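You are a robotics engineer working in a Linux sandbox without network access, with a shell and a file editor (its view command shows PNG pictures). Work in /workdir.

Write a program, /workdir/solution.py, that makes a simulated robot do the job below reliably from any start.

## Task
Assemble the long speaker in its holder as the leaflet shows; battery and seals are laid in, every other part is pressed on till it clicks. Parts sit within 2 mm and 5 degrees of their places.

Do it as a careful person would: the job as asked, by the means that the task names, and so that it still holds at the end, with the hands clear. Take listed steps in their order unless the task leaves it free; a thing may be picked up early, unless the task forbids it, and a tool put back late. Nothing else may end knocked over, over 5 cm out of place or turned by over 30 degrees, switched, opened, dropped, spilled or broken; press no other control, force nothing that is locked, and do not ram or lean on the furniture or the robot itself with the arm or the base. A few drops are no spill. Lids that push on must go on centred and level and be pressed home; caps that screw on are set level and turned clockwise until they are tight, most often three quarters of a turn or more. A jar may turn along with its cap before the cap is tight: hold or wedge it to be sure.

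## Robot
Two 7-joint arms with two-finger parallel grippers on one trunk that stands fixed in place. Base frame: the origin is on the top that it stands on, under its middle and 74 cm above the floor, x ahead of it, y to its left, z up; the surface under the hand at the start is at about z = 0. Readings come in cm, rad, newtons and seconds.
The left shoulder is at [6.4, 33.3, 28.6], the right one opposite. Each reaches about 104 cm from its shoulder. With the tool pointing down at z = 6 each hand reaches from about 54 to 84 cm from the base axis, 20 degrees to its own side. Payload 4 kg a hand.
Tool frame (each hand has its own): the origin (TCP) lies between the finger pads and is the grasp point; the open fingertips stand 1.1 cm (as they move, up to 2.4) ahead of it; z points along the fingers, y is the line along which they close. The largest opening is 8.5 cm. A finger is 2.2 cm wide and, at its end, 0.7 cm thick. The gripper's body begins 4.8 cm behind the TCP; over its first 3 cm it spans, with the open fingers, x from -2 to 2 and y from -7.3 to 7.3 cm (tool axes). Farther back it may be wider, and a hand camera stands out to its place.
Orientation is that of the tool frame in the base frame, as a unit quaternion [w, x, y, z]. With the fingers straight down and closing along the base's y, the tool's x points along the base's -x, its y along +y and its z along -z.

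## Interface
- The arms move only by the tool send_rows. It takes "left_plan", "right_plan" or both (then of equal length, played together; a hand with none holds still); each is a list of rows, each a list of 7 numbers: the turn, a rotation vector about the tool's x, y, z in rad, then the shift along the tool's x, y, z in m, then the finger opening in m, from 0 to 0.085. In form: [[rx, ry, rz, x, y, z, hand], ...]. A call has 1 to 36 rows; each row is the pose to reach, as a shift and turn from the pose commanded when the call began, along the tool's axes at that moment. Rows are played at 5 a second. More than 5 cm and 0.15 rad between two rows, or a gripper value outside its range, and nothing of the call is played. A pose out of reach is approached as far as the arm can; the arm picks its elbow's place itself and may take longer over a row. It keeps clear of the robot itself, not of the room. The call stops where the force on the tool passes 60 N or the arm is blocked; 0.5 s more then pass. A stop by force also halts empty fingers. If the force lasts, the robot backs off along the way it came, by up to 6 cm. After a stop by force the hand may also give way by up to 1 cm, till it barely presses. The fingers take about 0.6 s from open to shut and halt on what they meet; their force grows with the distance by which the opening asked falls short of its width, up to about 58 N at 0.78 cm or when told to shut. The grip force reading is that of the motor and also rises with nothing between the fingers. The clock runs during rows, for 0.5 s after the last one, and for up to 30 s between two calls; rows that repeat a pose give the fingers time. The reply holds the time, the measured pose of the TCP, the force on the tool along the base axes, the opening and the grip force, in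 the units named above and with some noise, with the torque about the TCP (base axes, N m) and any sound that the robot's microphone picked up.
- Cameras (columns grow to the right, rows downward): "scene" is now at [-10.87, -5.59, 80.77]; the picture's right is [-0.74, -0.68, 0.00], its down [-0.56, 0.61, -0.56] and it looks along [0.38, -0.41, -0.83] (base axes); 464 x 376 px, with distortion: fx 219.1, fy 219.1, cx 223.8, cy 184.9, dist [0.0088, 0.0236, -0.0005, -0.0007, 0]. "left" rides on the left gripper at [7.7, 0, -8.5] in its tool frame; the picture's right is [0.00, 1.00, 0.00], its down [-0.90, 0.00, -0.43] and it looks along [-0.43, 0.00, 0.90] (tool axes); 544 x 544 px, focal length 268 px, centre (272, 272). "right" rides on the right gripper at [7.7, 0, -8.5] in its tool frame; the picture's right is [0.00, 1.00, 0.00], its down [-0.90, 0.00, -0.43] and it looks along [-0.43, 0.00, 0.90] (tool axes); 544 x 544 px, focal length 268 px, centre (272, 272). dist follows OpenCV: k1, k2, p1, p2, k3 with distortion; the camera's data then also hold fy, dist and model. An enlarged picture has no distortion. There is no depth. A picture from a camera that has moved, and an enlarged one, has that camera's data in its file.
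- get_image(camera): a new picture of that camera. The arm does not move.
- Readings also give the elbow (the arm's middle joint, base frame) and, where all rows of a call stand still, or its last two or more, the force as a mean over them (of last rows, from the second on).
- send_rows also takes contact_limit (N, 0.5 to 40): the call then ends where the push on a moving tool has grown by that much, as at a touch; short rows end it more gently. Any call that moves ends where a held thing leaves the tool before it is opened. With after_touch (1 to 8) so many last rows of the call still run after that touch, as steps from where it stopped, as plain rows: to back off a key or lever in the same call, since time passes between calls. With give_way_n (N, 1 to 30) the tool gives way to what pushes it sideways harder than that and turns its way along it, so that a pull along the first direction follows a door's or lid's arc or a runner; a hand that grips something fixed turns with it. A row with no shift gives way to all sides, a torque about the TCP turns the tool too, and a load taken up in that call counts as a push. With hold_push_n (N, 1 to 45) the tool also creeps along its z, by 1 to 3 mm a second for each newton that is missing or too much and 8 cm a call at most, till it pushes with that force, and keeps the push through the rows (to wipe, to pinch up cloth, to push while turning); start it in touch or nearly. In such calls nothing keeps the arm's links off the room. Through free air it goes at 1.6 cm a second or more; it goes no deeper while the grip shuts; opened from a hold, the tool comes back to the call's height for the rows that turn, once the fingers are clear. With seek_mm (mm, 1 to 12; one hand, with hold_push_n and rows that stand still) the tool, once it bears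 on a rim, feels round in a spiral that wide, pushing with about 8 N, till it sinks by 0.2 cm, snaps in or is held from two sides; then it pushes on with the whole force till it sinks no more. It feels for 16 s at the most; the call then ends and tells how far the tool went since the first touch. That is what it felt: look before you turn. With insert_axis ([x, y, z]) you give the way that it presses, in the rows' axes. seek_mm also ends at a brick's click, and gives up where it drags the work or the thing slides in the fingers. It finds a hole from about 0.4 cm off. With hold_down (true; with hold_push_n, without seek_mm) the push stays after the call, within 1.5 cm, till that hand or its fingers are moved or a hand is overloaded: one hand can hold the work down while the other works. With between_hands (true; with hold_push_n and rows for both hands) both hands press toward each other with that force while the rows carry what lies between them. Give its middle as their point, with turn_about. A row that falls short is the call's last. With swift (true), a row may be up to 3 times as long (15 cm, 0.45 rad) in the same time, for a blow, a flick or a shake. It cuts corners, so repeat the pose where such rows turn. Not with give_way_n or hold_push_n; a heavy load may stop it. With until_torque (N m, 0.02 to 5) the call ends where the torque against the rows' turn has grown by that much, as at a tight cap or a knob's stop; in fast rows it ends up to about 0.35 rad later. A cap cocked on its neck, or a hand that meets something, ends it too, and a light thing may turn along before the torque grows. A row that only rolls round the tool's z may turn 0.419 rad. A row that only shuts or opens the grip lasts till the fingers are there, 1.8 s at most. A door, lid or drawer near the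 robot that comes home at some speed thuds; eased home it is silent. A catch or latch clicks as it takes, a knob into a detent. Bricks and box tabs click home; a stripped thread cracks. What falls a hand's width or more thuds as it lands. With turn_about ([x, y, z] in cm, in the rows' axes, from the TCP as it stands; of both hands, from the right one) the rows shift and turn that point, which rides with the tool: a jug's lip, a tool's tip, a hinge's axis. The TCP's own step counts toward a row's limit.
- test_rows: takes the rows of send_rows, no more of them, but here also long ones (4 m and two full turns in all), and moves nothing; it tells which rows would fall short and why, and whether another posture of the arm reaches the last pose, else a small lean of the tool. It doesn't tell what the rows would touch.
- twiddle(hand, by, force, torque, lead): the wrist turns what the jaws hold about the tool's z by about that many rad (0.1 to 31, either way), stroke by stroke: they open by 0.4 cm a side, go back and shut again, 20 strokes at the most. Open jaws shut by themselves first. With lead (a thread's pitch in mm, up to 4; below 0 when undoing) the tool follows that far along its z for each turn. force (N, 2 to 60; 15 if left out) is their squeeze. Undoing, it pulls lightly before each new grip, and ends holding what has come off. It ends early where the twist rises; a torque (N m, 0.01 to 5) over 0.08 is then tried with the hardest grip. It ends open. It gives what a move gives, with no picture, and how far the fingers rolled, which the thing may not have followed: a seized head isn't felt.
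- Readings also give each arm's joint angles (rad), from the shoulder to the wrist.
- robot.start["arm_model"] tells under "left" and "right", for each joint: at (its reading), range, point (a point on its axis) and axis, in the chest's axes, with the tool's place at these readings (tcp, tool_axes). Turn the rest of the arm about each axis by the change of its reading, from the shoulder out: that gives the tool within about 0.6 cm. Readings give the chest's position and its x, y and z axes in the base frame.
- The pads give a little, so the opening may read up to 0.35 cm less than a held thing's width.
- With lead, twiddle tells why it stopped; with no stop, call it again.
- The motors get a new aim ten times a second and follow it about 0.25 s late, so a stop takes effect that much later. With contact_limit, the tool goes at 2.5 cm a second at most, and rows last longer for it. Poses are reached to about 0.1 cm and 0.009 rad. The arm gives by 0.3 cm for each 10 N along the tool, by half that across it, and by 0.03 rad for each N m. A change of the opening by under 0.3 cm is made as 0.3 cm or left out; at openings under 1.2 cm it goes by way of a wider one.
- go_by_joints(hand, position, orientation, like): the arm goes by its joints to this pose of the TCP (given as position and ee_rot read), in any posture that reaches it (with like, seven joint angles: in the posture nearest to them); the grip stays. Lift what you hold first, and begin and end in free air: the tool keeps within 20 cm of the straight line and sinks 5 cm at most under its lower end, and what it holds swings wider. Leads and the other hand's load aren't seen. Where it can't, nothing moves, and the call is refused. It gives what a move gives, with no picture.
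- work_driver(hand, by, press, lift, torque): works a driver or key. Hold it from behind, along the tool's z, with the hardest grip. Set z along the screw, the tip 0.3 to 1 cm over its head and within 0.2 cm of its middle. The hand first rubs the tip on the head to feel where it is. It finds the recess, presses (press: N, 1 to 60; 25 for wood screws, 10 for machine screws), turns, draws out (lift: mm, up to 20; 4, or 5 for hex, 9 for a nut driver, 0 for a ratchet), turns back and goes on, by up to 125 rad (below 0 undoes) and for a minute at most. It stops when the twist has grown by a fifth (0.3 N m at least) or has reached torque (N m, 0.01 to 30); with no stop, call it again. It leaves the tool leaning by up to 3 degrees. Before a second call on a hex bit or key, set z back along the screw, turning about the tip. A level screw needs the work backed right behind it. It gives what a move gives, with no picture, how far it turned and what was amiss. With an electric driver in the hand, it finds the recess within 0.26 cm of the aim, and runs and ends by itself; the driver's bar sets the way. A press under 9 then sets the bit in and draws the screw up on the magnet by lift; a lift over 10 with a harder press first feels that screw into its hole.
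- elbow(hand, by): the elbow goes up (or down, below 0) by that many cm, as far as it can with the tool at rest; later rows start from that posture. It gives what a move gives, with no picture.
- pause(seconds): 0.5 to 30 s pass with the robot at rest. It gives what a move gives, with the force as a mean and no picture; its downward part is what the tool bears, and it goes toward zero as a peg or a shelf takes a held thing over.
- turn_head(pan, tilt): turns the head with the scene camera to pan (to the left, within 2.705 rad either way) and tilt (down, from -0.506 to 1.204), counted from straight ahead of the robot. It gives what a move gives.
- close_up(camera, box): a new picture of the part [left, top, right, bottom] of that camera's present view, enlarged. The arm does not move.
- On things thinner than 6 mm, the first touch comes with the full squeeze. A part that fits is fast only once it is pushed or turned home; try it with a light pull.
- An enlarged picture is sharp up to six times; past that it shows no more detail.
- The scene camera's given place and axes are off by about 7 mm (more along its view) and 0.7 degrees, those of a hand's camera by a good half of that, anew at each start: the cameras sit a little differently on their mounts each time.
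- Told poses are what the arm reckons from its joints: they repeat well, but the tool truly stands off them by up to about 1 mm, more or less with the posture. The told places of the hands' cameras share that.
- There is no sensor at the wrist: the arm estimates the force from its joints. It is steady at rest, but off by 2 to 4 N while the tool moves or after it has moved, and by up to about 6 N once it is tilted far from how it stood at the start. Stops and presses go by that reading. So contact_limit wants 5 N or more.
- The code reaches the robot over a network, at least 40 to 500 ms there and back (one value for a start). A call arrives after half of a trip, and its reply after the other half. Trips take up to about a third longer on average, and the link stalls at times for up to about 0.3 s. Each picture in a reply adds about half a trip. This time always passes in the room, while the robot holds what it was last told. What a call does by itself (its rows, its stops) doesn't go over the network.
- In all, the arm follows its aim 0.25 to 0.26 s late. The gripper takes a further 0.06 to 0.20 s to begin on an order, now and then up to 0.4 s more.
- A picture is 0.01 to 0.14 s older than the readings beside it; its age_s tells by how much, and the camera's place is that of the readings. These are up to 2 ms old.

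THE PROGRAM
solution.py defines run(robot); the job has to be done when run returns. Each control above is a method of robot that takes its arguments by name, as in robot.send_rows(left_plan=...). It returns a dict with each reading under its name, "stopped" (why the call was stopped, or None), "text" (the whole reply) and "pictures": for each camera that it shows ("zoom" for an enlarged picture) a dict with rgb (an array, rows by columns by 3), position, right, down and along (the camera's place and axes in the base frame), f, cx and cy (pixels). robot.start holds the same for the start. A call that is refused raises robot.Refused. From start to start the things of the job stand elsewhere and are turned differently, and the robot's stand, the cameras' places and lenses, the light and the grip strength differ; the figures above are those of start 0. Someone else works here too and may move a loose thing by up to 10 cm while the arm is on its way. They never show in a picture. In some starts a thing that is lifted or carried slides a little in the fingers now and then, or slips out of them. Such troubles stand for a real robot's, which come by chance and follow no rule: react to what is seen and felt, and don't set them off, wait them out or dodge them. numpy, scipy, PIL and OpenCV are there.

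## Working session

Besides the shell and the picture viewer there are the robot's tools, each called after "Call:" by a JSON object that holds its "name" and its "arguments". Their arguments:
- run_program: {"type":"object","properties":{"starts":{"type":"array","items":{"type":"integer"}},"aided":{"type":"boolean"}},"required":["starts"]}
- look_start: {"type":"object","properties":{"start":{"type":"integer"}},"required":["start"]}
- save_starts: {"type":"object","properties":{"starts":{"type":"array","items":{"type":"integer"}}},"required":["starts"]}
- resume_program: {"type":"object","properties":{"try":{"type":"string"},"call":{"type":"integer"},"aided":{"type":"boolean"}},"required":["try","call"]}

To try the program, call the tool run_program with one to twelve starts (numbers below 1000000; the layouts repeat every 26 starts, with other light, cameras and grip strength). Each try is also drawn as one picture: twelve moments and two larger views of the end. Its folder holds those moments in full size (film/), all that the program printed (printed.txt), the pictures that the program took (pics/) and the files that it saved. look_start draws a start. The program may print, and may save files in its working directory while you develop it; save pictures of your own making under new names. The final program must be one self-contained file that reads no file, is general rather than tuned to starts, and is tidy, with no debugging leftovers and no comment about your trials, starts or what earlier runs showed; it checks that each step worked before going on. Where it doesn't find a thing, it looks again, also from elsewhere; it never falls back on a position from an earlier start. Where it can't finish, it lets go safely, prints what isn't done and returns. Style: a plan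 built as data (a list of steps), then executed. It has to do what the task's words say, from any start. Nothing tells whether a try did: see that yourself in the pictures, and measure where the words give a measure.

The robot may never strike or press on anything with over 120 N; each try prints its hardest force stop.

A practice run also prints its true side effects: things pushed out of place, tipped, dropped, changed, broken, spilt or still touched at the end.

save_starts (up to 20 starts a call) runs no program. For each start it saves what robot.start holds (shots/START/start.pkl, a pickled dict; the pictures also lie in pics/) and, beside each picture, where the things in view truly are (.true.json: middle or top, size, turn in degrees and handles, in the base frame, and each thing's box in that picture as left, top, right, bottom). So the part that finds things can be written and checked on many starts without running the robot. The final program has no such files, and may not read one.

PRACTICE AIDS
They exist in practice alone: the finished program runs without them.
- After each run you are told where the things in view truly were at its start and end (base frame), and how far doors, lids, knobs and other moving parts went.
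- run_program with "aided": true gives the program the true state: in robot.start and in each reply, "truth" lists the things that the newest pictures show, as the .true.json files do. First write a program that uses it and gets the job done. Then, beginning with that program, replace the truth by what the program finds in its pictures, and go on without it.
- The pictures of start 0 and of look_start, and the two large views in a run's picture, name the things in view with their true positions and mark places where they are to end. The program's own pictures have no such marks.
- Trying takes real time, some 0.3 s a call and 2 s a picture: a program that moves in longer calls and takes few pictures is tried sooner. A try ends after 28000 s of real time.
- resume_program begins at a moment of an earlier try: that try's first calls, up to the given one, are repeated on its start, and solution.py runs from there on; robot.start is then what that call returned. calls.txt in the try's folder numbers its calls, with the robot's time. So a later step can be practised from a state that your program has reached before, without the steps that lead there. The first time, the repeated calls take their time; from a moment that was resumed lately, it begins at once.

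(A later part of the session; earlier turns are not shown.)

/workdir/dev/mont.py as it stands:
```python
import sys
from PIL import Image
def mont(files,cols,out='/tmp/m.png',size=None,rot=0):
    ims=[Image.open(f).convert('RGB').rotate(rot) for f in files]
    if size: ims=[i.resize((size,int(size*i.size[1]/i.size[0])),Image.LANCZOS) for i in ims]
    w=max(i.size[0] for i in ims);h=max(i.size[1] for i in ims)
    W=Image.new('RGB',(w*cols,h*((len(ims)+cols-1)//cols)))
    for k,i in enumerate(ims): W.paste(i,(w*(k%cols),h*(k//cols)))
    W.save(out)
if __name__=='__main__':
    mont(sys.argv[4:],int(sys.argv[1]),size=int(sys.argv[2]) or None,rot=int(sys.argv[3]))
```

```bash
cd /workdir && sed -n 1,300p src/h_job.py
```

```text
# ---------------------------------------------------------------- doing the job

ATTEMPTS = 10
LOOKS = 6


class Search:
    """Tells where the way into a seat most likely is, given the places where the part caught."""

    def __init__(self, free_along):
        self.spots = np.stack(np.meshgrid(*[np.linspace(-0.4, 0.4, 81)] * 2), axis=-1).reshape(-1, 2)
        self.odds = np.exp(-(self.spots ** 2).sum(1) / (2 * 0.1 ** 2))
        self.window = np.array([np.inf if free_along else 0.055, 0.055])
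        self.hops_left = 12 if free_along else 30

    def next_after(self, missed):
        self.hops_left -= 1
        if self.hops_left < 0:
            raise Trouble("it does not go in")
        self.odds *= 1 - 0.95 * np.exp(-(((self.spots - missed) / self.window) ** 4).sum(1))
        return self.spots[self.odds.argmax()]


def wiping_path(centre, radius):
    """Tool poses that sweep the corners of the shut fingertips round a circle, each no lower than at the centre."""
    corners = np.array([(1.1 * x, 0.72 * y, tip_ahead(0)) for x in BOTH for y in BOTH]) @ centre[:3, :3].T
    path = []
    for angle in np.linspace(0, 4 * np.pi, 33):
        places = np.outer(np.arange(0, 2, 0.02), turn("z", angle)[:, 0]) - corners.mean(0) * (1, 1, 0)
        radii = np.linalg.norm((places[:, None] + corners)[..., :2], axis=2)
        last = (radii.max(1) < min(1.4 + 0.15 * angle, radius)).sum()
        outer = radii[last] > min(1.5, radii[last].max() - 0.3)
        path.append(shifted(centre, places[last] + (corners[:, 2].min() - corners[outer, 2].min()) * UP))
    return path


@dataclass
class Way:
    """A part, the frame of it that a hold is to take, and the spot where it is laid down if not at its seat."""
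    cost: float
    part: Part
    frame: np.ndarray
    hold: Hold
    spot: np.ndarray = None


def unfinished(lean, before):
    """The cost of setting a part down at a lean, from which it falls either upright or into another lie."""
    if lean < 0.45:
        return 15 * lean ** 2
    return 10 + 3 * lean + 30 * max(lean - 1.5, 0) if lean < before - 0.5 else 35


class Job:
    def __init__(self, robot):
        self.scene = Scene()
        self.hands = {side: Hand(robot, side) for side in SHOULDER}
        self.hand = None
        self.hold, self.failed_holds, self.pressed_in_vain = None, [], False
        self.spots, self.unseen, self.tried = None, None, []
        self.shell = None

    # -- moving about

    def travel(self, hand, goal):
        """Takes the hand to the goal: an empty one high and by the joints, a full one along a low line if it can."""
        balls, things = gripper_balls(round(hand.width, 1)), self.scene.obstacles(hand.part)
        if hand.part:
            balls = np.vstack([balls, placed(hand.held, balls_of(hand.part.kind.shape))])
        floor = 26 if self.scene.shell is None else 2.5 if hand.part else 10
        far = np.abs(joints_for(hand.side, goal) - hand.joints).max() > 0.35
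        tipping = abs(goal[2, 2] - hand.pose[2, 2]) > 0.3
        moves = (self.swing, self.glide) if far and (tipping or not hand.part) else (self.glide, self.swing)
        if not any(move(hand, goal, balls, things, floor) for move in moves):
            raise Trouble(f"there is no way for the {hand.side} hand")

    @staticmethod
    def glide(hand, goal, balls, things, floor):
        way = route(hand, goal, balls, things, min(floor, max(bottom(tool, balls) for tool in (hand.pose, goal))))
        stops = [way[0], *way, way[-1], goal] if way else []
        for first in range(0, len(stops), 12):
            hand.lift_elbow()
            try:
                hand.go(*stops[first:first + 12], stride=1.5 if hand.part else 3.0)
            except OutOfReach:
                return False
        return bool(way)

    @staticmethod
    def swing(hand, goal, balls, things, floor):
        start, way = swing_route(hand, goal, balls, things, max(floor, 5))
        if way and (start[2, 3] > hand.pose[2, 3] or not hand.part and abs(hand.opening - hand.width) > 0.3):
            hand.go(start)
        arrived = bool(way) and all(map(hand.swing_to, way))
        if arrived:
            hand.go(goal)
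        return arrived

    def park(self, hand):
        """Folds the arm up, turned away from the other one as far as the room allows."""
        outward = np.sign(SHOULDER[hand.side][1])
        for swing in outward * np.arange(1.3, -0.3, -0.15):
            tool = pose(SHOULDER[hand.side] + turn("z", swing) @ (27, 0, 10), turn("z", swing + np.pi) @ DOWN)
            if room_for(hand.side, tool, gripper_balls(WIDE_OPEN), self.scene.things()) >= 3:
                return self.travel(hand, tool)

    def bring(self, side, opening, goal):
        """Brings the empty hand of that side to the goal, with the other one out of its way."""
        hand = self.hands[side]
        if self.hand is not hand:
            self.park(self.hands["left" if side == "right" else "right"])
            self.hand = hand
        if hand.mount_error is None:
            hand.calibrate()
        hand.opening = opening
        self.travel(hand, goal)
        return hand

    # -- finding things

    def find_workplace(self):
        """Finds the shell in its holder and the leaflet behind it, then the parts."""
        scene = self.scene
        for side, tool in FIRST_OUTLOOKS:
            overview = self.bring(side, WIDE_OPEN, tool).look_round()
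            view, spots = overview.among(scene.things()), lattice(range(6, 61, 3), range(-75, 46, 3))
            for seen in sightings(view, SHELL_IN_HOLDER, 2, spots[view.shows(spots)])[:2]:
                if self.confirm_workplace(view, seen.frame):
                    self.spots = scene.table_spots()
                    self.unseen = np.ones(len(self.spots))
                    return self.take_stock(overview)
        raise Trouble("the holder and the leaflet are not to be seen")

    def confirm_workplace(self, overview, frame):
        scene = self.scene
        view = self.hand.look_at(SHELL_IN_HOLDER, frame, 1, scene.things())
        holder = find([view], SHELL_IN_HOLDER, frame, (0.3, 0.3, 0.03, 0.002, 0.002, 0.02))
        ways_round = [on_table(holder.frame) @ flat_pose(0, 0, 0, yaw) for yaw in (0, np.pi)]
        bench = max(ways_round, key=lambda way: way[0, 1])
        foot = bench @ pose((0, 23, 0))
        leaflet = find([overview], LEAFLET, leaflet_frame(foot), (3, 1.5, 0.01, 0.002, 0.002, 0.05), foot, 0.3)
        if min(holder.match, leaflet.match) < 0.5:
            return False
        view = view.among([(Shape(9.0, SHELL.blocks[0]), bench)])
        scene.shell = max(ways_round, key=lambda way: fit([view], FITTINGS, way, (0.1, 0.1, 0.03, 0, 0, 0.005)).match)
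        scene.bench = bench
        scene.furniture += [(SURROUNDINGS, bench), (LEAFLET, leaflet.frame)]
        return True

    def survey(self, kinds, fallen=None):
        """Looks over the table from one place after another till no part of these kinds is missing."""
        for look in range(LOOKS):
            if (look or not fallen) and not any(map(self.scene.missing, kinds)):
                return
            things, balls = self.scene.things(), gripper_balls(WIDE_OPEN)
            free = [(side, tool) for side, tool in outlooks()
                    if reaches(side, tool) and room_for(side, tool, balls, things) >= 3]
            worth = [in_sight(tool, self.spots, things) @ self.unseen * (1 if side == self.hand.side else 0.7)
                     for side, tool in free]
            side, tool = free[np.argmax(worth)]
            self.take_stock(self.bring(side, WIDE_OPEN, tool).look_round(), fallen)

    def search_round(self, place, kind):
        """Forgets what is lost, and looks for a part of that kind however it lies, first near the place."""
        scene = self.scene
        scene.loose = [part for part in scene.loose if not part.lost]
        self.spots, self.tried = np.vstack([scene.table_spots(), scene.shell_spots()]), []
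        self.unseen = 0.03 + np.exp(-(np.linalg.norm(self.spots[:, :2] - place[:2], axis=1) / 10) ** 2)
        self.survey([kind], kind)

    def take_stock(self, overview, fallen=None):
        """Forgets the parts that are gone from the view, and adds the missing ones that it shows."""
        scene = self.scene
        scene.align(overview)
        for part in [part for part in scene.loose if part.view is None]:
            view = overview.among(scene.things(part))
            shown = view.shows(carry(part.frame, part.kind.shape.corners + 0.1 * UP))
            found = locate(view, part.kind, part.frame) if shown.mean() > 0.5 else Fit(part.frame, 0.0)
            if found.match > 0.3:
                part.frame = on_table(found.frame)
            elif shown.all():
                scene.loose.remove(part)
        for kind in sorted(filter(scene.missing, KINDS), key=lambda kind: kind is fallen):
            (self.pick_out_fallen if kind is fallen else self.pick_out_upright)(overview.among(scene.things()), kind)
        self.unseen *= 1 - 0.9 * in_sight(self.hand.pose, self.spots, scene.things())

    def seen_upright(self, view, kind):
        """The likeliest sightings of a kind that stands on the table."""
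        spots = self.spots[view.shows(self.spots + 0.5 * UP) & (self.spots[:, 2] == 0)]
        return [found for found in (sightings(view, kind.shape, kind.turns, spots)[:4] if len(spots) else [])
                if found.match > 0.3 and not self.scene.taken(kind, found.frame)]

    def pick_out_upright(self, view, kind):
        """Takes an enlarged look at each of the likeliest sightings of a kind, and keeps the best ones as parts."""
        scene, looks, seen = self.scene, [], [found.frame for found in self.seen_upright(view, kind)]
        while seen and scene.missing(kind):
            frame, seen = seen[0], [other for other in seen if gap(other, seen[0]) > 1.5]
            looks.append(recognise(self.hand.look_at(kind.shape, frame, 1.5, scene.things()), kind, frame[:3, 3]))
            for found in sorted(looks, key=lambda found: -found.match):
                if found.match > (0.65 if seen else 0.42) and scene.missing(kind) and not scene.taken(kind, found.frame):
                    scene.loose.append(Part(kind, on_table(found.frame), doubtful=found.match < 0.6))

    def pick_out_fallen(self, view, kind):
        """Takes an enlarged look at the oddest places in the view, and keeps what looks most like the kind."""
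        scene, looks = self.scene, []
        fixed, reach = [view.known[0], *scene.furniture], kind.shape.radius
        places = [(carry(found.frame, kind.shape.middle), found.match - 0.45) for found in self.seen_upright(view, kind)]
        places += [(place, strength) for place, strength in odd_places(view) if clearance(as_balls([place]), fixed) > 0.8]
        places = [(place, strength * self.interest(place)) for place, strength in places]
        places = [place for place, interest in sorted(places, key=lambda pair: -pair[1]) if interest > 0]
        while places and len(looks) < 5 and all(found.match < 0.55 for found, _ in looks):
            place, places = places[0], [other for other in places if np.linalg.norm((other - places[0])[:2]) > reach]
            self.tried.append(place)
            close = self.hand.look_at(kind.shape, pose(place), min(1.5 * reach, reach + 2), scene.things())
            found = identify(close, kind, place)
            looks.append((replace(found, match=found.match * (not scene.taken(kind, found.frame))), close))
        for found, close in sorted(looks, key=lambda look: -look[0].match)[:1]:
            if found.match > 0.42:
                scene.loose.append(Part(kind, found.frame, close, doubtful=found.match < 0.55))

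    def interest(self, place):
        """How likely a place is for what is sought: less so where it has been looked for, and on other parts."""
        gaps = np.linalg.norm(self.spots[:, :2] - place[:2], axis=1)
        covered = clearance(as_balls([place]), [(part.kind.shape, part.frame) for part in self.scene.loose]) < 0.4
        doubts = covered + sum(np.linalg.norm((place - other)[:2]) < 2 for other in self.tried)
        return (gaps.min() < 3) * np.sqrt(self.unseen[gaps.argmin()]) * 0.4 ** doubts

    def sight_shell(self, step, things):
        """Finds the shell's frame near the step's seat, as the working hand sees it."""
        scene = self.scene
        view = self.hand.look_at(SHELL, scene.shell, 0, things)
        leeway = 0.2, 0.2, 0.05, 0.002, 0.002, 0.005
        found = find([view], assembly(scene.done), scene.shell, leeway, scene.shell @ pose(step.seat))
        if found.match < 0.4:
            raise Trouble("the shell is not to be seen")
        self.shell, scene.shell = found.frame, on_table(found.frame)

    def sight_seat(self, step):
        """The frame of a part that lies at the step's seat, and how far it is aside and above; none where none does."""
        scene, shape = self.scene, step.kind.shape
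        self.hand.set_opening(WIDE_OPEN)
        self.sight_shell(step, [(shape, scene.shell @ pose(step.seat))] if shape.radius < 6 else [])
        seat = self.shell @ pose(step.seat)
        view = self.hand.look_at(shape, seat, 0.8, [(assembly(scene.done), scene.shell)])
        found = find([view], shape, seat, (0.15, 0.15, 0.15, 0.05, 0.05, 0.03 * (step.kind.turns != ROUND)))
        if found.match < 0.45 or not (colours_fit(view, shape, found.frame) or view.evidence(shape, found.frame) > 0.55):
            return None, np.inf, np.inf
        errors = carry(inverse(seat) @ found.frame, shape.corners * (0.8, 0.8, 0)) - shape.corners * (0.8, 0.8, 0)
        return found.frame, np.linalg.norm(errors[:, :2], axis=1).max(), errors[:, 2].max()

    # -- choosing holds

    def bother(self, hold):
        """What a hold costs wherever it is used: more with the idle hand, and where the like has failed."""
        return hold.cost + 1.5 * (hold.side != self.hand.side) + 1.2 * sum(map(hold.resembles, self.failed_holds)) ** 2

    def ranked(self, kind, grips, strain_of):
        """The feasible holds with their costs, the cheapest first."""
        costs = {hold: self.bother(hold) + strain_of(hold)[0] for hold in holds_of(kind, grips)}
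        return {hold: costs[hold] for hold in sorted(costs, key=costs.get) if costs[hold] < np.inf}

    def ways_to_seat(self, step, part):
        """Ways to pick an upright part: for its seat at once, or to regrip it at a spot."""
        scene, kind = self.scene, part.kind
        picking = self.ranked(kind, kind.grips, lambda hold: scene.pick_strain(hold, part, twins(kind, part.frame)))
        seating = self.ranked(kind, kind.grips, lambda hold: scene.seat_strain(hold, step, part))
        frames = {hold: scene.pick_strain(hold, part, twins(kind, part.frame))[1] for hold in picking}
        ways = [Way(seating[hold] + picking[hold], part, frames[hold], hold) for hold in seating if hold in picking]
        pairs = [(picking[first] + 2 * seating[second] + REGRIP_COST, first, second)
                 for first in list(picking)[:3] for second in list(seating)[:2]]
        for cost, first, second in sorted(pairs, key=lambda pair: pair[0]):
            if all(cost < way.cost for way in ways) and (spot := scene.spot_for(part, first, second=second)) is not None:
                ways.append(Way(cost, part, frames[first], first, spot))
        return ways

    def ways_to_right(self, part):
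        """A way to pick a part however it lies: to turn it towards upright, or to lay it where that can be done."""
        scene, kind, frame = self.scene, part.kind, part.frame
        plans = [(self.bother(hold) + unfinished(lean_of(kind, turned), lean_of(kind, frame)), hold, turned)
                 for hold in grabs(kind, frame) for turned in (turned_up(kind, frame, hold), frame)]
        plans.sort(key=lambda plan: plan[0])
        handiest = next(hold for _, hold, _ in plans if straddles(kind, frame, hold))
        for hopeful in (True, False):
            strains = ((scene.pick_strain(hold, part, [frame])[0], cost, hold, turned) for cost, hold, turned in plans
                       if (turned is not frame) == hopeful and straddles(kind, frame, hold))
            feasible = [(cost + strain + 8 * drop, hold, lie)
                        for strain, cost, hold, turned in islice((entry for entry in strains if entry[0] < np.inf), 25)
                        for lie, drop in [landing(kind, turned, hold)]]
            for cost, hold, lie in sorted(feasible, key=lambda entry: entry[0])[:4]:
                stuck = lean_of(kind, lie) > max(lean_of(kind, frame) - 0.5, 0.45)
                if (spot := scene.spot_for(part, hold, lie, handiest if stuck else None)) is not None:
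                    return [Way(cost + REGRIP_COST, part, frame, hold, spot)]
        return []

    def ways_to_clear(self, part):
        """Ways to take a neighbour away that lies close to the part."""
        scene, ways, balls = self.scene, [], placed(part.frame, balls_of(part.kind.shape))
        for other in scene.loose:
```

```bash
cd /workdir && sed -n 300,600p src/h_job.py; cat dev/dbg.py dev/build.sh
```

```text
        for other in scene.loose:
            if other is not part and other.view is None and clearance(balls, [(other.kind.shape, other.frame)]) < 2:
                frames = twins(other.kind, other.frame)
                picking = self.ranked(other.kind, other.kind.grips, lambda hold: scene.pick_strain(hold, other, frames))
                ways += [Way(CLEARING_COST + picking[hold], other, scene.pick_strain(hold, other, frames)[1], hold, spot)
                         for hold in list(picking)[:2] if (spot := scene.spot_for(other, hold)) is not None]
        return ways

    def choose(self, step):
        """The handiest way to get on with a part for the step; one that has fallen comes first."""
        ways, parts = [], self.scene.parts(step.kind)
        for part in [part for part in parts if part.view] or parts:
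            ways += tilt_of(part.frame) < UPRIGHT and self.ways_to_seat(step, part) or self.ways_to_right(part)
            ways += self.ways_to_clear(part)
        if not ways:
            raise Trouble("no hand can take it from where it lies" if parts else "it is not to be found")
        return min(ways, key=lambda way: way.cost)

    # -- handling parts

    def inspect(self, way):
        """Brings the hand over the part and looks at it; tells whether it lies as the hold needs it to."""
        scene, part, kind, self.hold = self.scene, way.part, way.part.kind, way.hold
        opening = min(way.hold.grip.width + 2.5, WIDE_OPEN)
        hand = self.bring(way.hold.side, max(opening, 5.0) if part.view else opening, shifted(way.frame @ way.hold.tool, HOVER * UP))
        if HOLDER.box.outside(carry(inverse(scene.shell), part.middle)) < 2:
            scene.align(hand.look_at(HOLDER, scene.shell, 0))
        view = hand.look_at(kind.shape, way.frame, 1.0, scene.things(part))
        found = identify(view, kind, part.middle, (part.view, way.frame)) if part.view else locate(view, kind, way.frame)
        if found.match < (0.33 if part.view and not part.doubtful else 0.4):
            scene.decoys += [part.frame] if part.doubtful else []
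            scene.loose.remove(part)
            raise Trouble("it is no longer where it was")
        part.frame = twin_like(kind, found.frame, way.frame) if part.view else on_table(found.frame)
        part.frame, part.doubtful = min(ways_up(kind, part.frame), key=lambda frame: tilt_of(frame) > np.pi - 0.5), False
        return (angle_between(part.frame, way.frame) < 0.2 and (way.spot is not None or tilt_of(part.frame) < UPRIGHT)
                and scene.pick_strain(way.hold, part, [part.frame], 0.08)[0] < np.inf)

    def take(self, part, hold):
        """Closes the fingers on the part that the hand is over."""
        hand, grip, tool = self.hand, hold.grip, part.frame @ hold.tool
        hand.opening = grip.width + APPROACH
        depth = carry(part.frame, part.kind.shape.skin)[:, 2].max() - bottom(tool, gripper_balls(round(hand.opening, 2)))
        hand.go(shifted(tool, (depth + 0.5) * UP), contact_limit=15)
        if hand.follow([tool, tool], 0.4, contact_limit=10) and hand.pose[2, 3] > tool[2, 3] + 0.2:
            raise Trouble("the fingers meet something")
        hand.set_opening(grip.width - grip.squeeze)
        while not grip.seats and hand.width < hand.opening + 0.12 and hand.opening > max(grip.width - 1.5, 0.2):
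            hand.set_opening(hand.opening - 0.4)
        hand.part, hand.held, part.view = part, inverse(hand.pose) @ part.frame, None
        hand.feel_part()

    def sight_held(self, leeway):
        """Finds how the part really lies in the hand."""
        hand, part, shape = self.hand, self.hand.part, self.hand.part.kind.shape
        view, pads = hand.look_at(shape, part.frame, 0.6), hand.pose @ pose((0, 0, tip_ahead(hand.width) - 0.3))
        steady = fit([view], shape, part.frame, leeway, pads)
        moved = find([view], shape, part.frame, (0.25, 0.05, 0.25, 0.01, 0.08, 0.02), pads)
        slid = moved.match > steady.match + 0.1 and view.apart(shape, steady.frame, moved.frame) > 0.12
        part.frame = moved.frame if slid else steady.frame
        hand.held = inverse(hand.pose) @ part.frame
        if slid or steady.match < 0.28:
            raise Trouble("it has slid in the fingers")

    def lay_down(self, spot):
        """Puts the held part on the table; how it lies is not known unless it was set down upright."""
        hand, part = self.hand, self.hand.part
        goal = spot @ inverse(hand.held)
        self.travel(hand, shifted(goal, 2.5 * UP))
        if not hand.follow([shifted(goal, 0.9 * UP)], 0.6, contact_limit=10):
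            hand.follow([shifted(goal, -0.5 * UP)], 0.15, contact_limit=6)
        part.lost = tilt_of(spot) > 3 * UPRIGHT or abs(hand.pose[2, 3] - goal[2, 3]) > 0.3
        hand.part, part.frame = None, on_table(part.frame)
        hand.set_opening(hand.width + 1.0)
        hand.rise(HOVER)

    def fetch(self, step):
        """Takes a part for the step, upright and in a hold that can seat it."""
        for _ in range(10):
            way = self.choose(step)
            if self.inspect(way):
                hand = self.hand
                self.take(way.part, way.hold)
                if way.spot is None:
                    self.sight_held((0.1, 0.025 + abs(hand.width - way.hold.grip.width), 0.025, 0.005, 0.005, 0.02))
                    hand.rise(1.5)
                    return way.part
                hand.rise(1.5)
                self.lay_down(way.spot)
                if way.part.lost:
                    self.search_round(way.spot[:3, 3], way.part.kind)
        raise Trouble("no hold suits it")

    def aim_at_seat(self, step):
        """Brings the held part over its seat; gives the tool pose that seats the part."""
        hand, scene, part = self.hand, self.scene, self.hand.part
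        seat = inverse(scene.shell) @ scene.seat_strain(self.hold, step, part, hand.joints[6])[1]
        height = max(assembly(scene.done).high[2] - step.seat[2], 0) + 1.0
        self.travel(hand, shifted(scene.shell @ seat, height * UP) @ inverse(hand.held))
        self.sight_held((0.05, 0.03, 0.03, 0.01, 0.03, 0.02))
        self.sight_shell(step, [(part.kind.shape, part.frame)])
        return self.shell @ seat @ inverse(hand.held)

    def lower(self, step, goal):
        """Lowers the held part to its seat, feeling for the way in where it catches."""
        hand, axes = self.hand, self.scene.shell[:3, :2]
        search, hop = Search(step.free_along), np.zeros(3)
        hand.go(at_height(goal, hand.pose[2, 3]), stride=1)
        hand.follow([shifted(goal, 2.2 * UP)], 0.8, contact_limit=8)
        while True:
            hand.follow([shifted(goal, hop - 0.25 * UP)], 0.15, contact_limit=6)
            caught = hand.pose[2, 3] - goal[2, 3]
            if caught < step.entry:
                return
            while hand.pose[2, 3] - goal[2, 3] > caught - 0.15:
                missed = (hand.pose[:3, 3] - goal[:3, 3]) * (1, 1, 0)
                hand.aim = shifted(hand.aim, 0.6 * (missed - hop))
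                hop = axes @ search.next_after(missed @ axes)
                over, aside = (shifted(goal, place + (caught + 0.15) * UP) for place in (missed, hop))
                hand.play([over, over, aside, aside, *[shifted(aside, -0.45 * UP)] * 2], loaded=True)

    def let_go(self):
        """Frees the fingers; where the shell leaves them no room to open, they slide off the part's end."""
        hand, grip = self.hand, self.hold.grip
        hand.part = None
        for slide in (grip.slide, 0.8, 0.8):
            hand.set_opening(grip.width + grip.slack + 0.1 * (grip.slide > 0))
            if grip.slide:
                hand.follow([shifted(hand.pose, self.scene.shell[:3, 0] * slide)] * 2, 0.25)
                hand.set_opening(grip.width - 0.6)
            if hand.width < hand.opening + 0.3:
                break
        hand.follow([shifted(hand.pose, 4 * UP)], 0.5)

    def put_in(self, step):
        """Takes a part to the step's seat and leaves it there."""
        part = self.fetch(step)
        goal = self.aim_at_seat(step)
        self.lower(step, goal)
        if step.clicks and not self.hold.grip.drop:
            self.hand.press(13, self.hand.pose[2, 3] - goal[2, 3] + 0.15)
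        self.let_go()
        self.pressed_in_vain = False
        return part

    def wipe(self, step, tool):
        """Sweeps the shut fingertips round just over the collar, so that a ring that has caught on it drops."""
        hand, opening = self.hand, self.hand.opening
        path = wiping_path(pose((*carry(self.shell, step.seat)[:2], tool[2, 3] + 0.24), tool[:3, :3]), step.collar + 0.17)
        hand.opening = 0.0
        hand.go(shifted(path[0], UP), stride=0.8)
        hand.follow([*path, path[0], shifted(path[0], UP)], 0.3)
        hand.opening = opening

    def hover_to_press(self, step, part):
        """Brings a hand over the step's seat; gives the tool pose in which its fingertips are on the seated part."""
        seats, things = twins(step.kind, self.shell @ pose(step.seat)), self.scene.things(part)
        choices = self.ranked(step.kind, step.kind.presses, lambda hold: best_twin(hold, seats, hold.grip.width, things, 0.05))
        if not choices:
            raise Trouble("no hand can press it")
        hold = next(iter(choices))
        tool = best_twin(hold, seats, hold.grip.width, things, 0.05)[1] @ hold.tool
        self.bring(hold.side, hold.grip.width, shifted(tool, HOVER * UP))
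        return tool

    def press_home(self, step, part):
        """Presses the part with the fingertips: firmly where it has to click, else lightly."""
        tool, hand = self.hover_to_press(step, part), self.hand
        if step.collar:
            self.wipe(step, tool)
        hand.go(shifted(tool, 1.2 * UP), stride=1, contact_limit=10)
        hand.follow([shifted(tool, -0.3 * UP)], 0.15, contact_limit=6)
        hand.press(52 if step.clicks else 12, 0.8)
        hand.follow([shifted(hand.pose, UP)], 0.5)
        hand.rise(HOVER - 1)

    def sits(self, step, part):
        """Makes sure by sight that a part that is only laid in lies in its seat."""
        frame, aside, above = self.sight_seat(step)
        if frame is None:
            part.lost = True
            raise Trouble("it is not at its seat")
        part.frame = frame
        return aside < 0.2 and above < 0.22

    def clicks(self):
        return sum(hand.clicks for hand in self.hands.values())

    def install(self, step, part, clicks):
        """Puts a part in, unless one already lies at the seat, and presses till it is home."""
        part = part or self.put_in(step)
        for _ in range(3):
            if not step.clicks or self.clicks() == clicks:
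                self.press_home(step, part)
            if self.clicks() > clicks if step.clicks else self.sits(step, part):
                self.scene.loose.remove(part)
                self.scene.done += (step,)
                return
        self.pressed_in_vain = True
        raise Trouble("it does not click" if step.clicks else "it lies askew")

    def free_hand(self):
        """Backs the hand off, and lays down what it holds."""
        hand = self.hand
        if not hand.part:
            hand.set_opening(max(hand.opening, hand.width + 0.3))
        hand.follow([shifted(hand.pose, HOVER * UP)], 0.5, contact_limit=20)
        if hand.part:
            hold = replace(self.hold, tool=inverse(hand.held))
            spot = self.scene.spot_for(hand.part, hold, landing(hand.part.kind, hand.part.frame, hold)[0])
            if spot is None:
                raise Trouble("there is no place to lay it down")
            self.lay_down(spot)

    def left_in_seat(self, step):
        """The part that lies at the step's seat and only has to be pressed, if there is one."""
        self.shell = self.scene.shell
        for part in self.scene.parts(step.kind):
            if not self.pressed_in_vain and gap(pose(part.middle), self.shell @ pose(step.seat)) < 0.8:
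                self.hover_to_press(step, part)
                frame, aside, above = self.sight_seat(step)
                if aside < 0.3 and above < step.entry + 0.3:
                    part.frame, part.lost = frame, False
                    return part
        return None

    def recover(self, step, clicks):
        """Empties the hand and looks again round the place of the trouble; gives a part that has got into its seat."""
        scene, place = self.scene, self.hand.pose[:3, 3]
        self.failed_holds.append(self.hold)
        if step.clicks and self.clicks() > clicks:
            self.hand.part = None
            self.free_hand()
            return min(scene.parts(step.kind), key=lambda part: gap(part.frame, scene.shell @ pose(step.seat)))
        self.free_hand()
        if part := self.left_in_seat(step):
            return part
        for part in scene.parts(step.kind):
            part.lost |= part.view is not None or scene.over_shell(part.middle)
        self.search_round(place, step.kind)
        return self.left_in_seat(step)

    def perform(self, step):
        self.failed_holds, self.pressed_in_vain, clicks = [], False, self.clicks()
        for attempt in range(ATTEMPTS):
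            try:
                return self.install(step, self.recover(step, clicks) if attempt else None, clicks)
            except Trouble as trouble:
                print(f"{step.name}: {trouble}")
        raise Trouble(f"the {step.name} could not be put in")


def run(robot):
    job = Job(robot)
    try:
        job.find_workplace()
        job.survey(KINDS)
        for step in PLAN:
            job.perform(step)
    except Trouble as trouble:
        print(f"Stopped: {trouble}")
    try:
        job.free_hand()
        job.park(job.hand)
    except Trouble as trouble:
        print(f"While drawing back: {trouble}")
    undone = [step.name for step in PLAN[len(job.scene.done):]]
    print(f"Not done: {', '.join(undone)}." if undone else "The speaker is assembled.")

import pickle, time, os, sys, traceback
from PIL import Image
np.set_printoptions(precision=3,suppress=True,linewidth=200)
COUNT=[0]; LOG=[None]; NCALL=[0]; LAST=[{}]; T0=time.time(); JOB=[None]
def log(*a):
    if LOG[0] is None: LOG[0]=open('log.txt','a',buffering=1)
    print(f'[{NCALL[0]}]',*a,file=LOG[0])
def kname(k): return k.name.replace(' ','_')
def shape_name(s):
    for k in KINDS:
        if k.shape is s: return kname(k)
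    return {id(LEAFLET):'leaflet',id(SHELL_IN_HOLDER):'holder'}.get(id(s),'fingers' if isinstance(s,FingerEdges) else 'shell')
def keep(name,view,**kw):
    pickle.dump(dict(png=cv2.imencode('.png',view.rgb)[1],camera=view.camera,f=view.focal,c=view.centre+.5,tool=view.known[0][1] if view.known else None,
        width=-1 if not view.known else round(2*(view.known[0][0].blocks[0].y-.35),1),**kw),open(name+'.pkl','wb'))
def state(job):
    s=job.scene
    return dict(loose=[(kname(p.kind),p.frame) for p in s.loose if not p.lost],done=len(s.done),shell=s.shell,bench=s.bench,leaf=[f for sh,f in s.furniture if sh is LEAFLET],
      hands={k:(h.mount_error,h.offset,h.opening) for k,h in job.hands.items()},working=job.hand.side if job.hand else None)
_find=find
def find(views,shape,frame,leeway,pivot=None,grain=.06):
    found=_find(views,shape,frame,leeway,pivot,grain); tag=sys._getframe(1).f_code.co_name
    if tag=='<listcomp>': tag=sys._getframe(2).f_code.co_name
    if tag in('locate','refined','realigned'): return found
    COUNT[0]+=1; name=f"{COUNT[0]:03d}_{tag}_{shape_name(shape)}"; view=views[0]
    log('FIND',name,'match %.2f'%found.match,step_of(inverse(frame)@found.frame),'at',found.frame[:3,3].round(2),round(np.degrees(yaw_of(found.frame))))
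    draw(view,shape,found.frame,name)
    keep(name,view,before=frame,frame=found.frame,leeway=leeway,pivot=pivot,state=state(JOB[0]),match=found.match)
    return found
_locate=locate
def locate(view,kind,frame):
    found=_locate(view,kind,frame); tag=sys._getframe(1).f_code.co_name
    if tag=='inspect' or tag=='take_stock' and found.match<.5:
        COUNT[0]+=1; name=f"{COUNT[0]:03d}_{tag}_{kname(kind)}"
        log('LOCATE',name,'match %.2f'%found.match,step_of(inverse(frame)@found.frame),'at',found.frame[:3,3].round(2),round(np.degrees(yaw_of(found.frame))))
        draw(view,kind.shape,found.frame,name); keep(name,view,before=frame,frame=found.frame,state=state(JOB[0]),match=found.match)
    return found
_identify=identify
def identify(view,kind,place,earlier=None):
    t=time.time(); found=_identify(view,kind,place,earlier); COUNT[0]+=1; name=f"{COUNT[0]:03d}_identify_{kname(kind)}"
    log('IDENT',name,'match %.2f'%found.match,'at',carry(found.frame,kind.shape.middle).round(2),'up',found.frame[2,:3].round(2),'tilt',round(np.degrees(tilt_of(found.frame))),'%.0fs'%(time.time()-t))
    draw(view,kind.shape,found.frame,name); keep(name,view,place=place,frame=found.frame,state=state(JOB[0]),match=found.match)
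    return found
_recognise=recognise
def recognise(view,kind,place):
    found=_recognise(view,kind,place); COUNT[0]+=1; name=f"{COUNT[0]:03d}_recognise_{kname(kind)}"
    log('RECOG',name,'match %.2f'%found.match,'at',found.frame[:3,3].round(2),round(np.degrees(yaw_of(found.frame))))
    draw(view,kind.shape,found.frame,name); keep(name,view,place=place,frame=found.frame,state=state(JOB[0]),match=found.match)
    return found
def draw(view,shape,frame,name):
    im=(255*(view.rgb/255.)**.7).astype(np.uint8)
    for u in view.edges(shape,frame)[1]: cv2.circle(im,(int(u[0]*16),int(u[1]*16)),10,(255,0,255),-1,cv2.LINE_AA,4)
    Image.fromarray(im).save(name+'.jpg',quality=85)
_fit=fit
def fit(views,shape,frame,leeway,pivot=None,*a,**k):
    found=_fit(views,shape,frame,leeway,pivot,*a,**k); tag=sys._getframe(1).f_code.co_name
    if tag in('sight_held','<lambda>'): log('FIT ',tag,'match %.2f'%found.match,step_of(inverse(frame)@found.frame))
    return found
_sightings=sightings
def sightings(view,shape,turns,spots):
    r=_sightings(view,shape,turns,spots); r and r[0].match>.25 and log('  seen' if len(spots)>5 else '    zoom',shape_name(shape),' '.join('%.2f@%.1f,%.1f,%.1f'%(f.match,*f.frame[:3,3]) for f in r[:4])); return r
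_round=Hand.look_round
def look_round(self):
    v=_round(self); COUNT[0]+=1; name=f'{COUNT[0]:03d}_round'; keep(name,v,state=state(JOB[0])); Image.fromarray(v.rgb).save(name+'.jpg',quality=85); log('ROUND',name,self.side,self.pose[:3,3].round()); return v
Hand.look_round=look_round
_read=Hand.read
def read(self,reply):
    _read(self,reply); f=sys._getframe(1); names=[]
    while f and len(names)<5:
        if f.f_code.co_name not in('play','g','<listcomp>'): names.append(f.f_code.co_name)
        f=f.f_back
    who=[n for n in names if n not in('follow','go','set_opening','rise','wrapped')]
    log('  ',self.side[0],names[0],who[0] if who else '',self.pose[:3,3].round(2),'F',self.force.round(0),'w',self.width,'g',reply[self.side+'_grip_force'],'t',reply['clock'],'j3 %.2f'%self.joints[2],reply.get('heard') or '',(self.stopped or '').replace('the force on the tool changed by as much as was asked','TOUCH').split('; the commanded')[0][:110])
Hand.read=read
def wrap(name,show):
    f=getattr(Job,name)
    def wrapped(self,*a,**k):
        log(name.upper(),show(self,*a,**k))
        try: return f(self,*a,**k)
        except Trouble as e:
            if name in('install','recover'): log('TROUBLE',e)
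            if name=='install' and ('to be found' in str(e) or 'no hand can' in str(e)):
                LAST[0]['n']=LAST[0].get('n',0)+1
                if LAST[0]['n']>1: raise SystemError('lost')
            raise
    setattr(Job,name,wrapped)
def save(job,step):
    if len(job.scene.done)>=UNTIL: raise SystemError('enough')
    pickle.dump(state(job),open(f'state_{NCALL[0]}.pkl','wb')); return step.name+f' real {time.time()-T0:.0f}'
wrap('perform',save); wrap('install',lambda j,s,p,c:s.name+(' IN SEAT' if p else '')); wrap('recover',lambda j,s,c:'')
def show_way(j,w):
    h=w.hold; g=h.grip; t=w.frame@h.tool
    return f'{kname(w.part.kind)} {w.part.middle.round(1)} tilt {np.degrees(tilt_of(w.frame)):.0f} {h.side} lean {np.degrees(h.lean):.0f} w {g.width:.1f} low {g.low:.2f} gcost {g.cost:.1f} cost {w.cost:.1f} close {t[:3,1].round(2)}'+('' if w.spot is None else f' -> spot {w.spot[:3,3].round(1)} tilt {np.degrees(tilt_of(w.spot)):.0f}')
wrap('inspect',show_way)
wrap('lay_down',lambda j,s:f'{s[:3,3].round(1)} tilt {np.degrees(np.arccos(min(1,s[2,2]))):.0f}'); wrap('lower',lambda j,s,g:g[:3,3].round(2))
_choose=Job.choose
def choose(j,s):
    t=time.time()
    try: return _choose(j,s)
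    finally: log('choose took %.1f'%(time.time()-t))
Job.choose=choose
DROPS={}
_travel=Job.travel
def travel(j,hand,goal):
    todo=DROPS.get(PLAN[len(j.scene.done)].name) if hand.part and sys._getframe(1).f_code.co_name=='aim_at_seat' else None
    if not todo: return _travel(j,hand,goal)
    where,height,tip=todo.pop(0)
    if where=='here': hand.rise(height)
    else:
        _travel(j,hand,goal); hand.go(shifted(hand.pose,j.scene.shell[:3,:3]@np.array([*where,height])),stride=1)
    if tip: hand.go(hand.pose@pose(axes=turn('y',tip)))
    log('DROP',where,height,hand.part.frame[:3,3].round(1)); w=hand.opening; part=hand.part; hand.part=None
    hand.set_opening(hand.width+1.5); hand.part=part; hand.set_opening(w); raise Trouble('test drop')
Job.travel=travel
_seat=Job.sight_seat
def sight_seat(j,s): r=_seat(j,s); log('SEAT aside %.2f above %.2f'%r[1:]); return r
Job.sight_seat=sight_seat
_init=Job.__init__
def init(self,robot): _init(self,robot); JOB[0]=self
Job.__init__=init
class Counted:
    def __init__(s,r): s.r=r; s.start=r.start; s.Refused=r.Refused
    def __getattr__(s,k):
        f=getattr(s.r,k)
        def g(**kw):
            NCALL[0]+=1
            try: r=f(**kw)
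            except s.Refused as e: log('REFUSED',k,str(e)[:200]); raise
            if k=='close_up' and r.get('heard'): log('   heard',r['heard'])
            return r
        return g
BYNAME={**{k.name:k for k in KINDS},**{kname(k):k for k in KINDS}}
def load_state(job,d):
    s=job.scene; s.loose=[Part(BYNAME[k],f) for k,f in d["loose"] if k in BYNAME]; s.done=tuple(PLAN[:d['done']]); s.shell=d['shell']; s.bench=d['bench']
    s.furniture+=[(SURROUNDINGS,s.bench)]+[(LEAFLET,f) for f in d['leaf']]; job.hand=job.hands[d['working']]
    for k,v in d['hands'].items(): h=job.hands[k]; h.mount_error,h.offset,h.opening=v
    job.spots=s.table_spots(); job.unseen=np.ones(len(job.spots))
RESUME=None; FALLEN=None; UNTIL=99; SETUP=None
_run=run
def run(robot):
    if callable(SETUP): SETUP(robot)
    if RESUME:
        d=pickle.load(open(RESUME,'rb')); d=d.get('state',d)
        NCALL[0]=FALLEN or int(RESUME.split('_')[-1][:-4]); Job.find_workplace=lambda job: load_state(job,d)
        _p=Job.perform; Job.perform=lambda job,step: None if step in job.scene.done else _p(job,step)
        if FALLEN:
            _put=Job.put_in
            def put_in(job,step):
                Job.put_in=_put; h=job.hand; h.opening=h.width
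                p=min(job.scene.parts(step.kind),key=lambda p:gap(p.frame,h.pose)); p.lost=True; p.frame=h.pose; raise Trouble('resumed after a fall')
            Job.put_in=put_in
    try: _run(Counted(robot))
    except SystemError as e: print(e)
    except Exception: print(traceback.format_exc()[-900:])
    print('real',round(time.time()-T0),'calls',NCALL[0])
#!/bin/bash
# build.sh [extra dev files]: concatenates src + extras into solution.py
cd /workdir; cat src/*.py "$@" > solution.py; python -m py_compile solution.py && wc -l solution.py
```

```bash
cd /workdir && cat dev/t27.py; cat dev/lab2.py; cat dev/sub.py; cat dev/tort2.py; cat dev/lg.sh; ls runs | tail -30
```

```text
# which end of knob / button is seen
exec(open('/workdir/dev/lab2.py').read())
flat=['047_start37/030','047_start37/036','047_start37/050','047_start34/027','047_start34/033','047_start34/051','047_start34/057','046_start40/070','046_start40/077','046_start40/079']
dome=['047_start34/021','047_start34/039','047_start34/045','047_start34/063','046_start40/068','046_start40/052','046_start40/054','046_start39/078']
files=[(glob.glob(f'runs/{n}_*.pkl')[0],'flat') for n in flat]+[(glob.glob(f'runs/{n}_*.pkl')[0],'dome') for n in dome]+[(f,'dome') for f in sorted(glob.glob('runs/04[0-6]*/*inspect_knob.pkl')+glob.glob('runs/04[0-6]*/*inspect_button.pkl'))]
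def features(view,shape,frame):
    eye=carry(inverse(frame),view.eye); top=eye[2]>shape.middle[2]; R=shape.high[0]
    ang=np.linspace(0,2*np.pi,96,endpoint=False); out=[]
    def ring(r):
        P=carry(frame,np.c_[r*np.cos(ang),r*np.sin(ang),np.full(96,shape.high[2]*top)])
        return sample(view.tone,view.project(P[None]))[0].reshape(16,6,3).mean(1)
    for a,b in ((.3,.1),(.3,.14),(.25,.08),(.35,.18)):
        d=np.linalg.norm(ring(R-a)-ring(R-b),axis=1); out+=[np.percentile(d,50),np.percentile(d,75)]
    return np.array(out)*1000, abs(unit(eye-shape.middle)[2])
for f,lab in files:
    v=kept(f); k=KNOB if 'knob' in f else BUTTON
    if v.d['match']<.4: continue
    o,c=features(v,k.shape,v.d['frame']); print(lab,f[5:-4].ljust(34),o.round().astype(int),'cos %.2f'%c)
import sys,pickle,glob,json,os,time
sys.path.insert(0,'/workdir/dev')
for _f in sorted(glob.glob('/workdir/src/*.py')): exec(compile(open(_f).read(),_f,'exec'))
from PIL import Image
from mont import mont
np.set_printoptions(precision=3,suppress=True,linewidth=200)
def kname(k): return k.name.replace(' ','_')
BYNAME={**{k.name:k for k in KINDS},**{kname(k):k for k in KINDS}}
def load(f): return pickle.load(open(f,'rb'))
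def overlay(v,objs,name,gamma=.7,scale=1):
    im=(255*(v.rgb/255.)**gamma).astype(np.uint8); im=cv2.resize(im,None,fx=scale,fy=scale,interpolation=cv2.INTER_CUBIC)
    for sh,T in objs:
        for u in (v.edges(sh,T)[1]+.5)*scale-.5: cv2.circle(im,(int(u[0]*16),int(u[1]*16)),12,(255,0,255),-1,cv2.LINE_AA,4)
    Image.fromarray(im).save(name); return name
def kept(f):
    d=load(f); rgb=d['rgb'] if 'rgb' in d else cv2.imdecode(d['png'],1)
    v=View(dict(rgb=rgb,f=d['f'],cx=d['c'][0],cy=d['c'][1]),d['camera'],[(gripper_shape(round(d.get('width',8.5),1)),d['tool'])] if d.get('tool') is not None else []); v.d=d; return v
def scene_of(d):
    s=Scene(); s.loose=[Part(BYNAME[k],f) for k,f in d["loose"] if k in BYNAME]; s.done=tuple(PLAN[:d['done']]); s.shell=d['shell']; s.bench=d['bench']
    if s.bench is not None: s.furniture+=[(SURROUNDINGS,s.bench)]+[(LEAFLET,f) for f in d['leaf']]
    return s
def ray(v,u): return v.camera[:3,:3]@np.r_[(np.array(u)-v.centre)/v.focal,1]
def ground(v,u,z=0): r=ray(v,u); return v.eye+r*(z-v.eye[2])/r[2]
def tri(*vu):
    A=0;b=0
    for v,u in vu: r=unit(ray(v,u)); M=np.eye(3)-np.outer(r,r); A=A+M; b=b+M@v.eye
    return np.linalg.solve(A,b)
def sub(f,a,b):
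    f='/workdir/'+f; s=open(f).read(); assert s.count(a)==1,(f,s.count(a),a); open(f,'w').write(s.replace(a,b))
def between(f,a,b,new):
    """replace from a (incl.) up to b (excl.)"""
    f='/workdir/'+f; s=open(f).read(); assert s.count(a)==1,(f,s.count(a),a); i=s.index(a); j=s.index(b,i+1) if b else len(s); open(f,'w').write(s[:i]+new+s[j:])

# practice only: turn knob and button over, to see their ends
def turning(robot):
    job=Job(robot); job.find_workplace(); job.survey(KINDS)
    for name in ('knob','button'):
        step=next(s for s in PLAN if s.name==name); kind=step.kind; object.__setattr__(kind,'reversible',False)
        for n in range(4):
            try:
                if not job.scene.parts(kind): job.search_round(job.hand.pose[:3,3],kind)
                part=job.scene.parts(kind)[0]
                if tilt_of(part.frame)<1:
                    part.frame=turned_about(part.frame,kind.shape.middle,np.array([np.pi,0,0]))
                elif n and tilt_of(part.frame)<2.2 and part.frame[:3,2]@last<0:
                    part.frame=turned_about(part.frame,kind.shape.middle,np.pi*UP)
                way=job.ways_to_right(part)[0]; log('TURN',name,n,show_way(job,way))
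                hand=job.bring(way.hold.side,5.0,shifted(way.frame@way.hold.tool,HOVER*UP)); job.hold=way.hold
                view=hand.look_at(kind.shape,way.frame,1.0,job.scene.things(part))
                found=identify(view,kind,part.middle).frame
                if found[:3,2]@way.frame[:3,2]<0: found=turned_about(found,kind.shape.middle,np.pi*found[:3,0])
                part.frame=twin_like(kind,found,way.frame); job.take(part,way.hold); hand.rise(1.5); job.lay_down(way.spot); last=way.spot[:3,2]
                part.lost=True; job.search_round(way.spot[:3,3],kind)
            except Trouble as e:
                log('TROUBLE',e); job.recover(step,job.clicks())
_run=turning
#!/bin/bash
# lg.sh run [from] [to]: the log without plain moves
grep -v "^\[[0-9]*\]    [lr] \(swing_to\|follow swing\|follow glide\|follow wipe\|lift_elbow\).*j3 [-0-9.]*  $" /workdir/runs/$1*/log.txt | awk -v a=${2:-0} -v b=${3:-99999} -F'[][]' '$2>=a && $2<=b' | sed 's/stopped in row [0-9]* ([a-z]* hand): //; s/  */ /g' | cut -c1-${W:-160}
033_start24
033_start5
033_start7
033_start8
034_start26
035_start27
035_start28
036_start28
037_start29
037_start30
037_start31
037_start32
038_start31
039_start31
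040_start31
041_start29
042_start29
043_start32
044_start33
044_start34
044_start35
044_start36
044_start37
044_start38
045_start39
045_start40
046_start39
046_start40
047_start34
047_start37
```

```bash
cd /workdir && cat dev/raw.py; python dev/t27.py; python dev/raw.py 6 260 047_start37/030 047_start37/036 047_start37/050 047_start34/027 047_start34/033 047_start34/051 047_start34/057 046_start40/070 046_start40/077 046_start40/079 047_start34/021 047_start34/039 047_start34/045 047_start34/063 046_start40/068 046_start40/052 046_start40/054 046_start39/078
```

```text
# raw.py cols size files.pkl... : kept pictures without overlay -> /tmp/m.png
import sys,pickle,cv2,os,numpy as np,glob
from PIL import Image
fs=[]
for k,f in enumerate(sys.argv[3:]):
    f=glob.glob('/workdir/runs/'+f+'*.pkl')[0] if not f.endswith('.pkl') else f
    rgb=cv2.imdecode(pickle.load(open(f,'rb'))['png'],1); Image.fromarray((255*(rgb/255.)**.6).astype(np.uint8)).save(f'/tmp/r{k}.png'); fs.append(f'/tmp/r{k}.png')
os.system(f'python /workdir/dev/mont.py {sys.argv[1]} {sys.argv[2]} 0 '+' '.join(fs))
flat 047_start37/030_identify_knob      [22 31 18 34 25 53 18 29] cos 0.59
flat 047_start37/036_identify_knob      [14 21 13 17 13 24 17 23] cos 0.75
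flat 047_start37/050_identify_knob      [ 52  98  30  50  57 162  31  46] cos 0.44
flat 047_start34/027_identify_knob      [18 20 13 22 13 37 17 18] cos 0.61
flat 047_start34/033_identify_knob      [38 44 32 36 31 41 27 39] cos 0.75
flat 047_start34/051_identify_button    [26 31 20 29 19 30 15 24] cos 0.60
flat 047_start34/057_identify_button    [37 69 34 58 29 58 45 59] cos 0.78
flat 046_start40/070_identify_button    [23 36 21 27 19 47 17 22] cos 0.57
flat 046_start40/077_identify_button    [23 46 17 39 17 29 22 42] cos 0.90
flat 046_start40/079_identify_button    [11 44 10 34 13 33 12 37] cos 0.95
dome 047_start34/021_identify_knob      [ 86 251  51 254 132 229  46 257] cos 0.77
dome 047_start34/039_identify_knob      [133 325  61 177 229 402  41 111] cos 0.59
dome 047_start34/045_identify_button    [183 314  53 105 266 408  51  62] cos 0.68
dome 047_start34/063_identify_button    [ 81 110  40  61  95 101  37  54] cos 0.59
dome 046_start40/068_identify_button    [116 236  73 134 197 286  52  98] cos 0.45
dome 046_start40/052_identify_button    [304 473 208 276 234 424 103 251] cos 0.55
dome 046_start40/054_identify_button    [249 513 145 404 277 505  84 288] cos 0.38
dome 046_start39/078_identify_knob      [128 255  48 170 287 393  42 131] cos 0.73
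dome 040_start31/027_inspect_button     [105 149  37  52 104 220  20  36] cos 0.82
dome 040_start31/031_inspect_knob       [101 122  42  98 124 214  35  96] cos 0.80
dome 044_start33/070_inspect_button     [ 98 138  50  75 128 197  45  62] cos 0.89
dome 044_start33/074_inspect_knob       [ 32 141  30 121  70 187  42  70] cos 0.89
dome 045_start39/073_inspect_button     [ 57  78  27  54  61 105  24  29] cos 0.88
dome 045_start39/077_inspect_knob       [ 91 161  50  94 141 324  53  72] cos 0.91
dome 046_start39/071_inspect_knob       [ 31  56  16  35  70 130  30  84] cos 0.91
dome 046_start40/037_inspect_button     [ 85 116  40  65  96 174  30  38] cos 0.90
```

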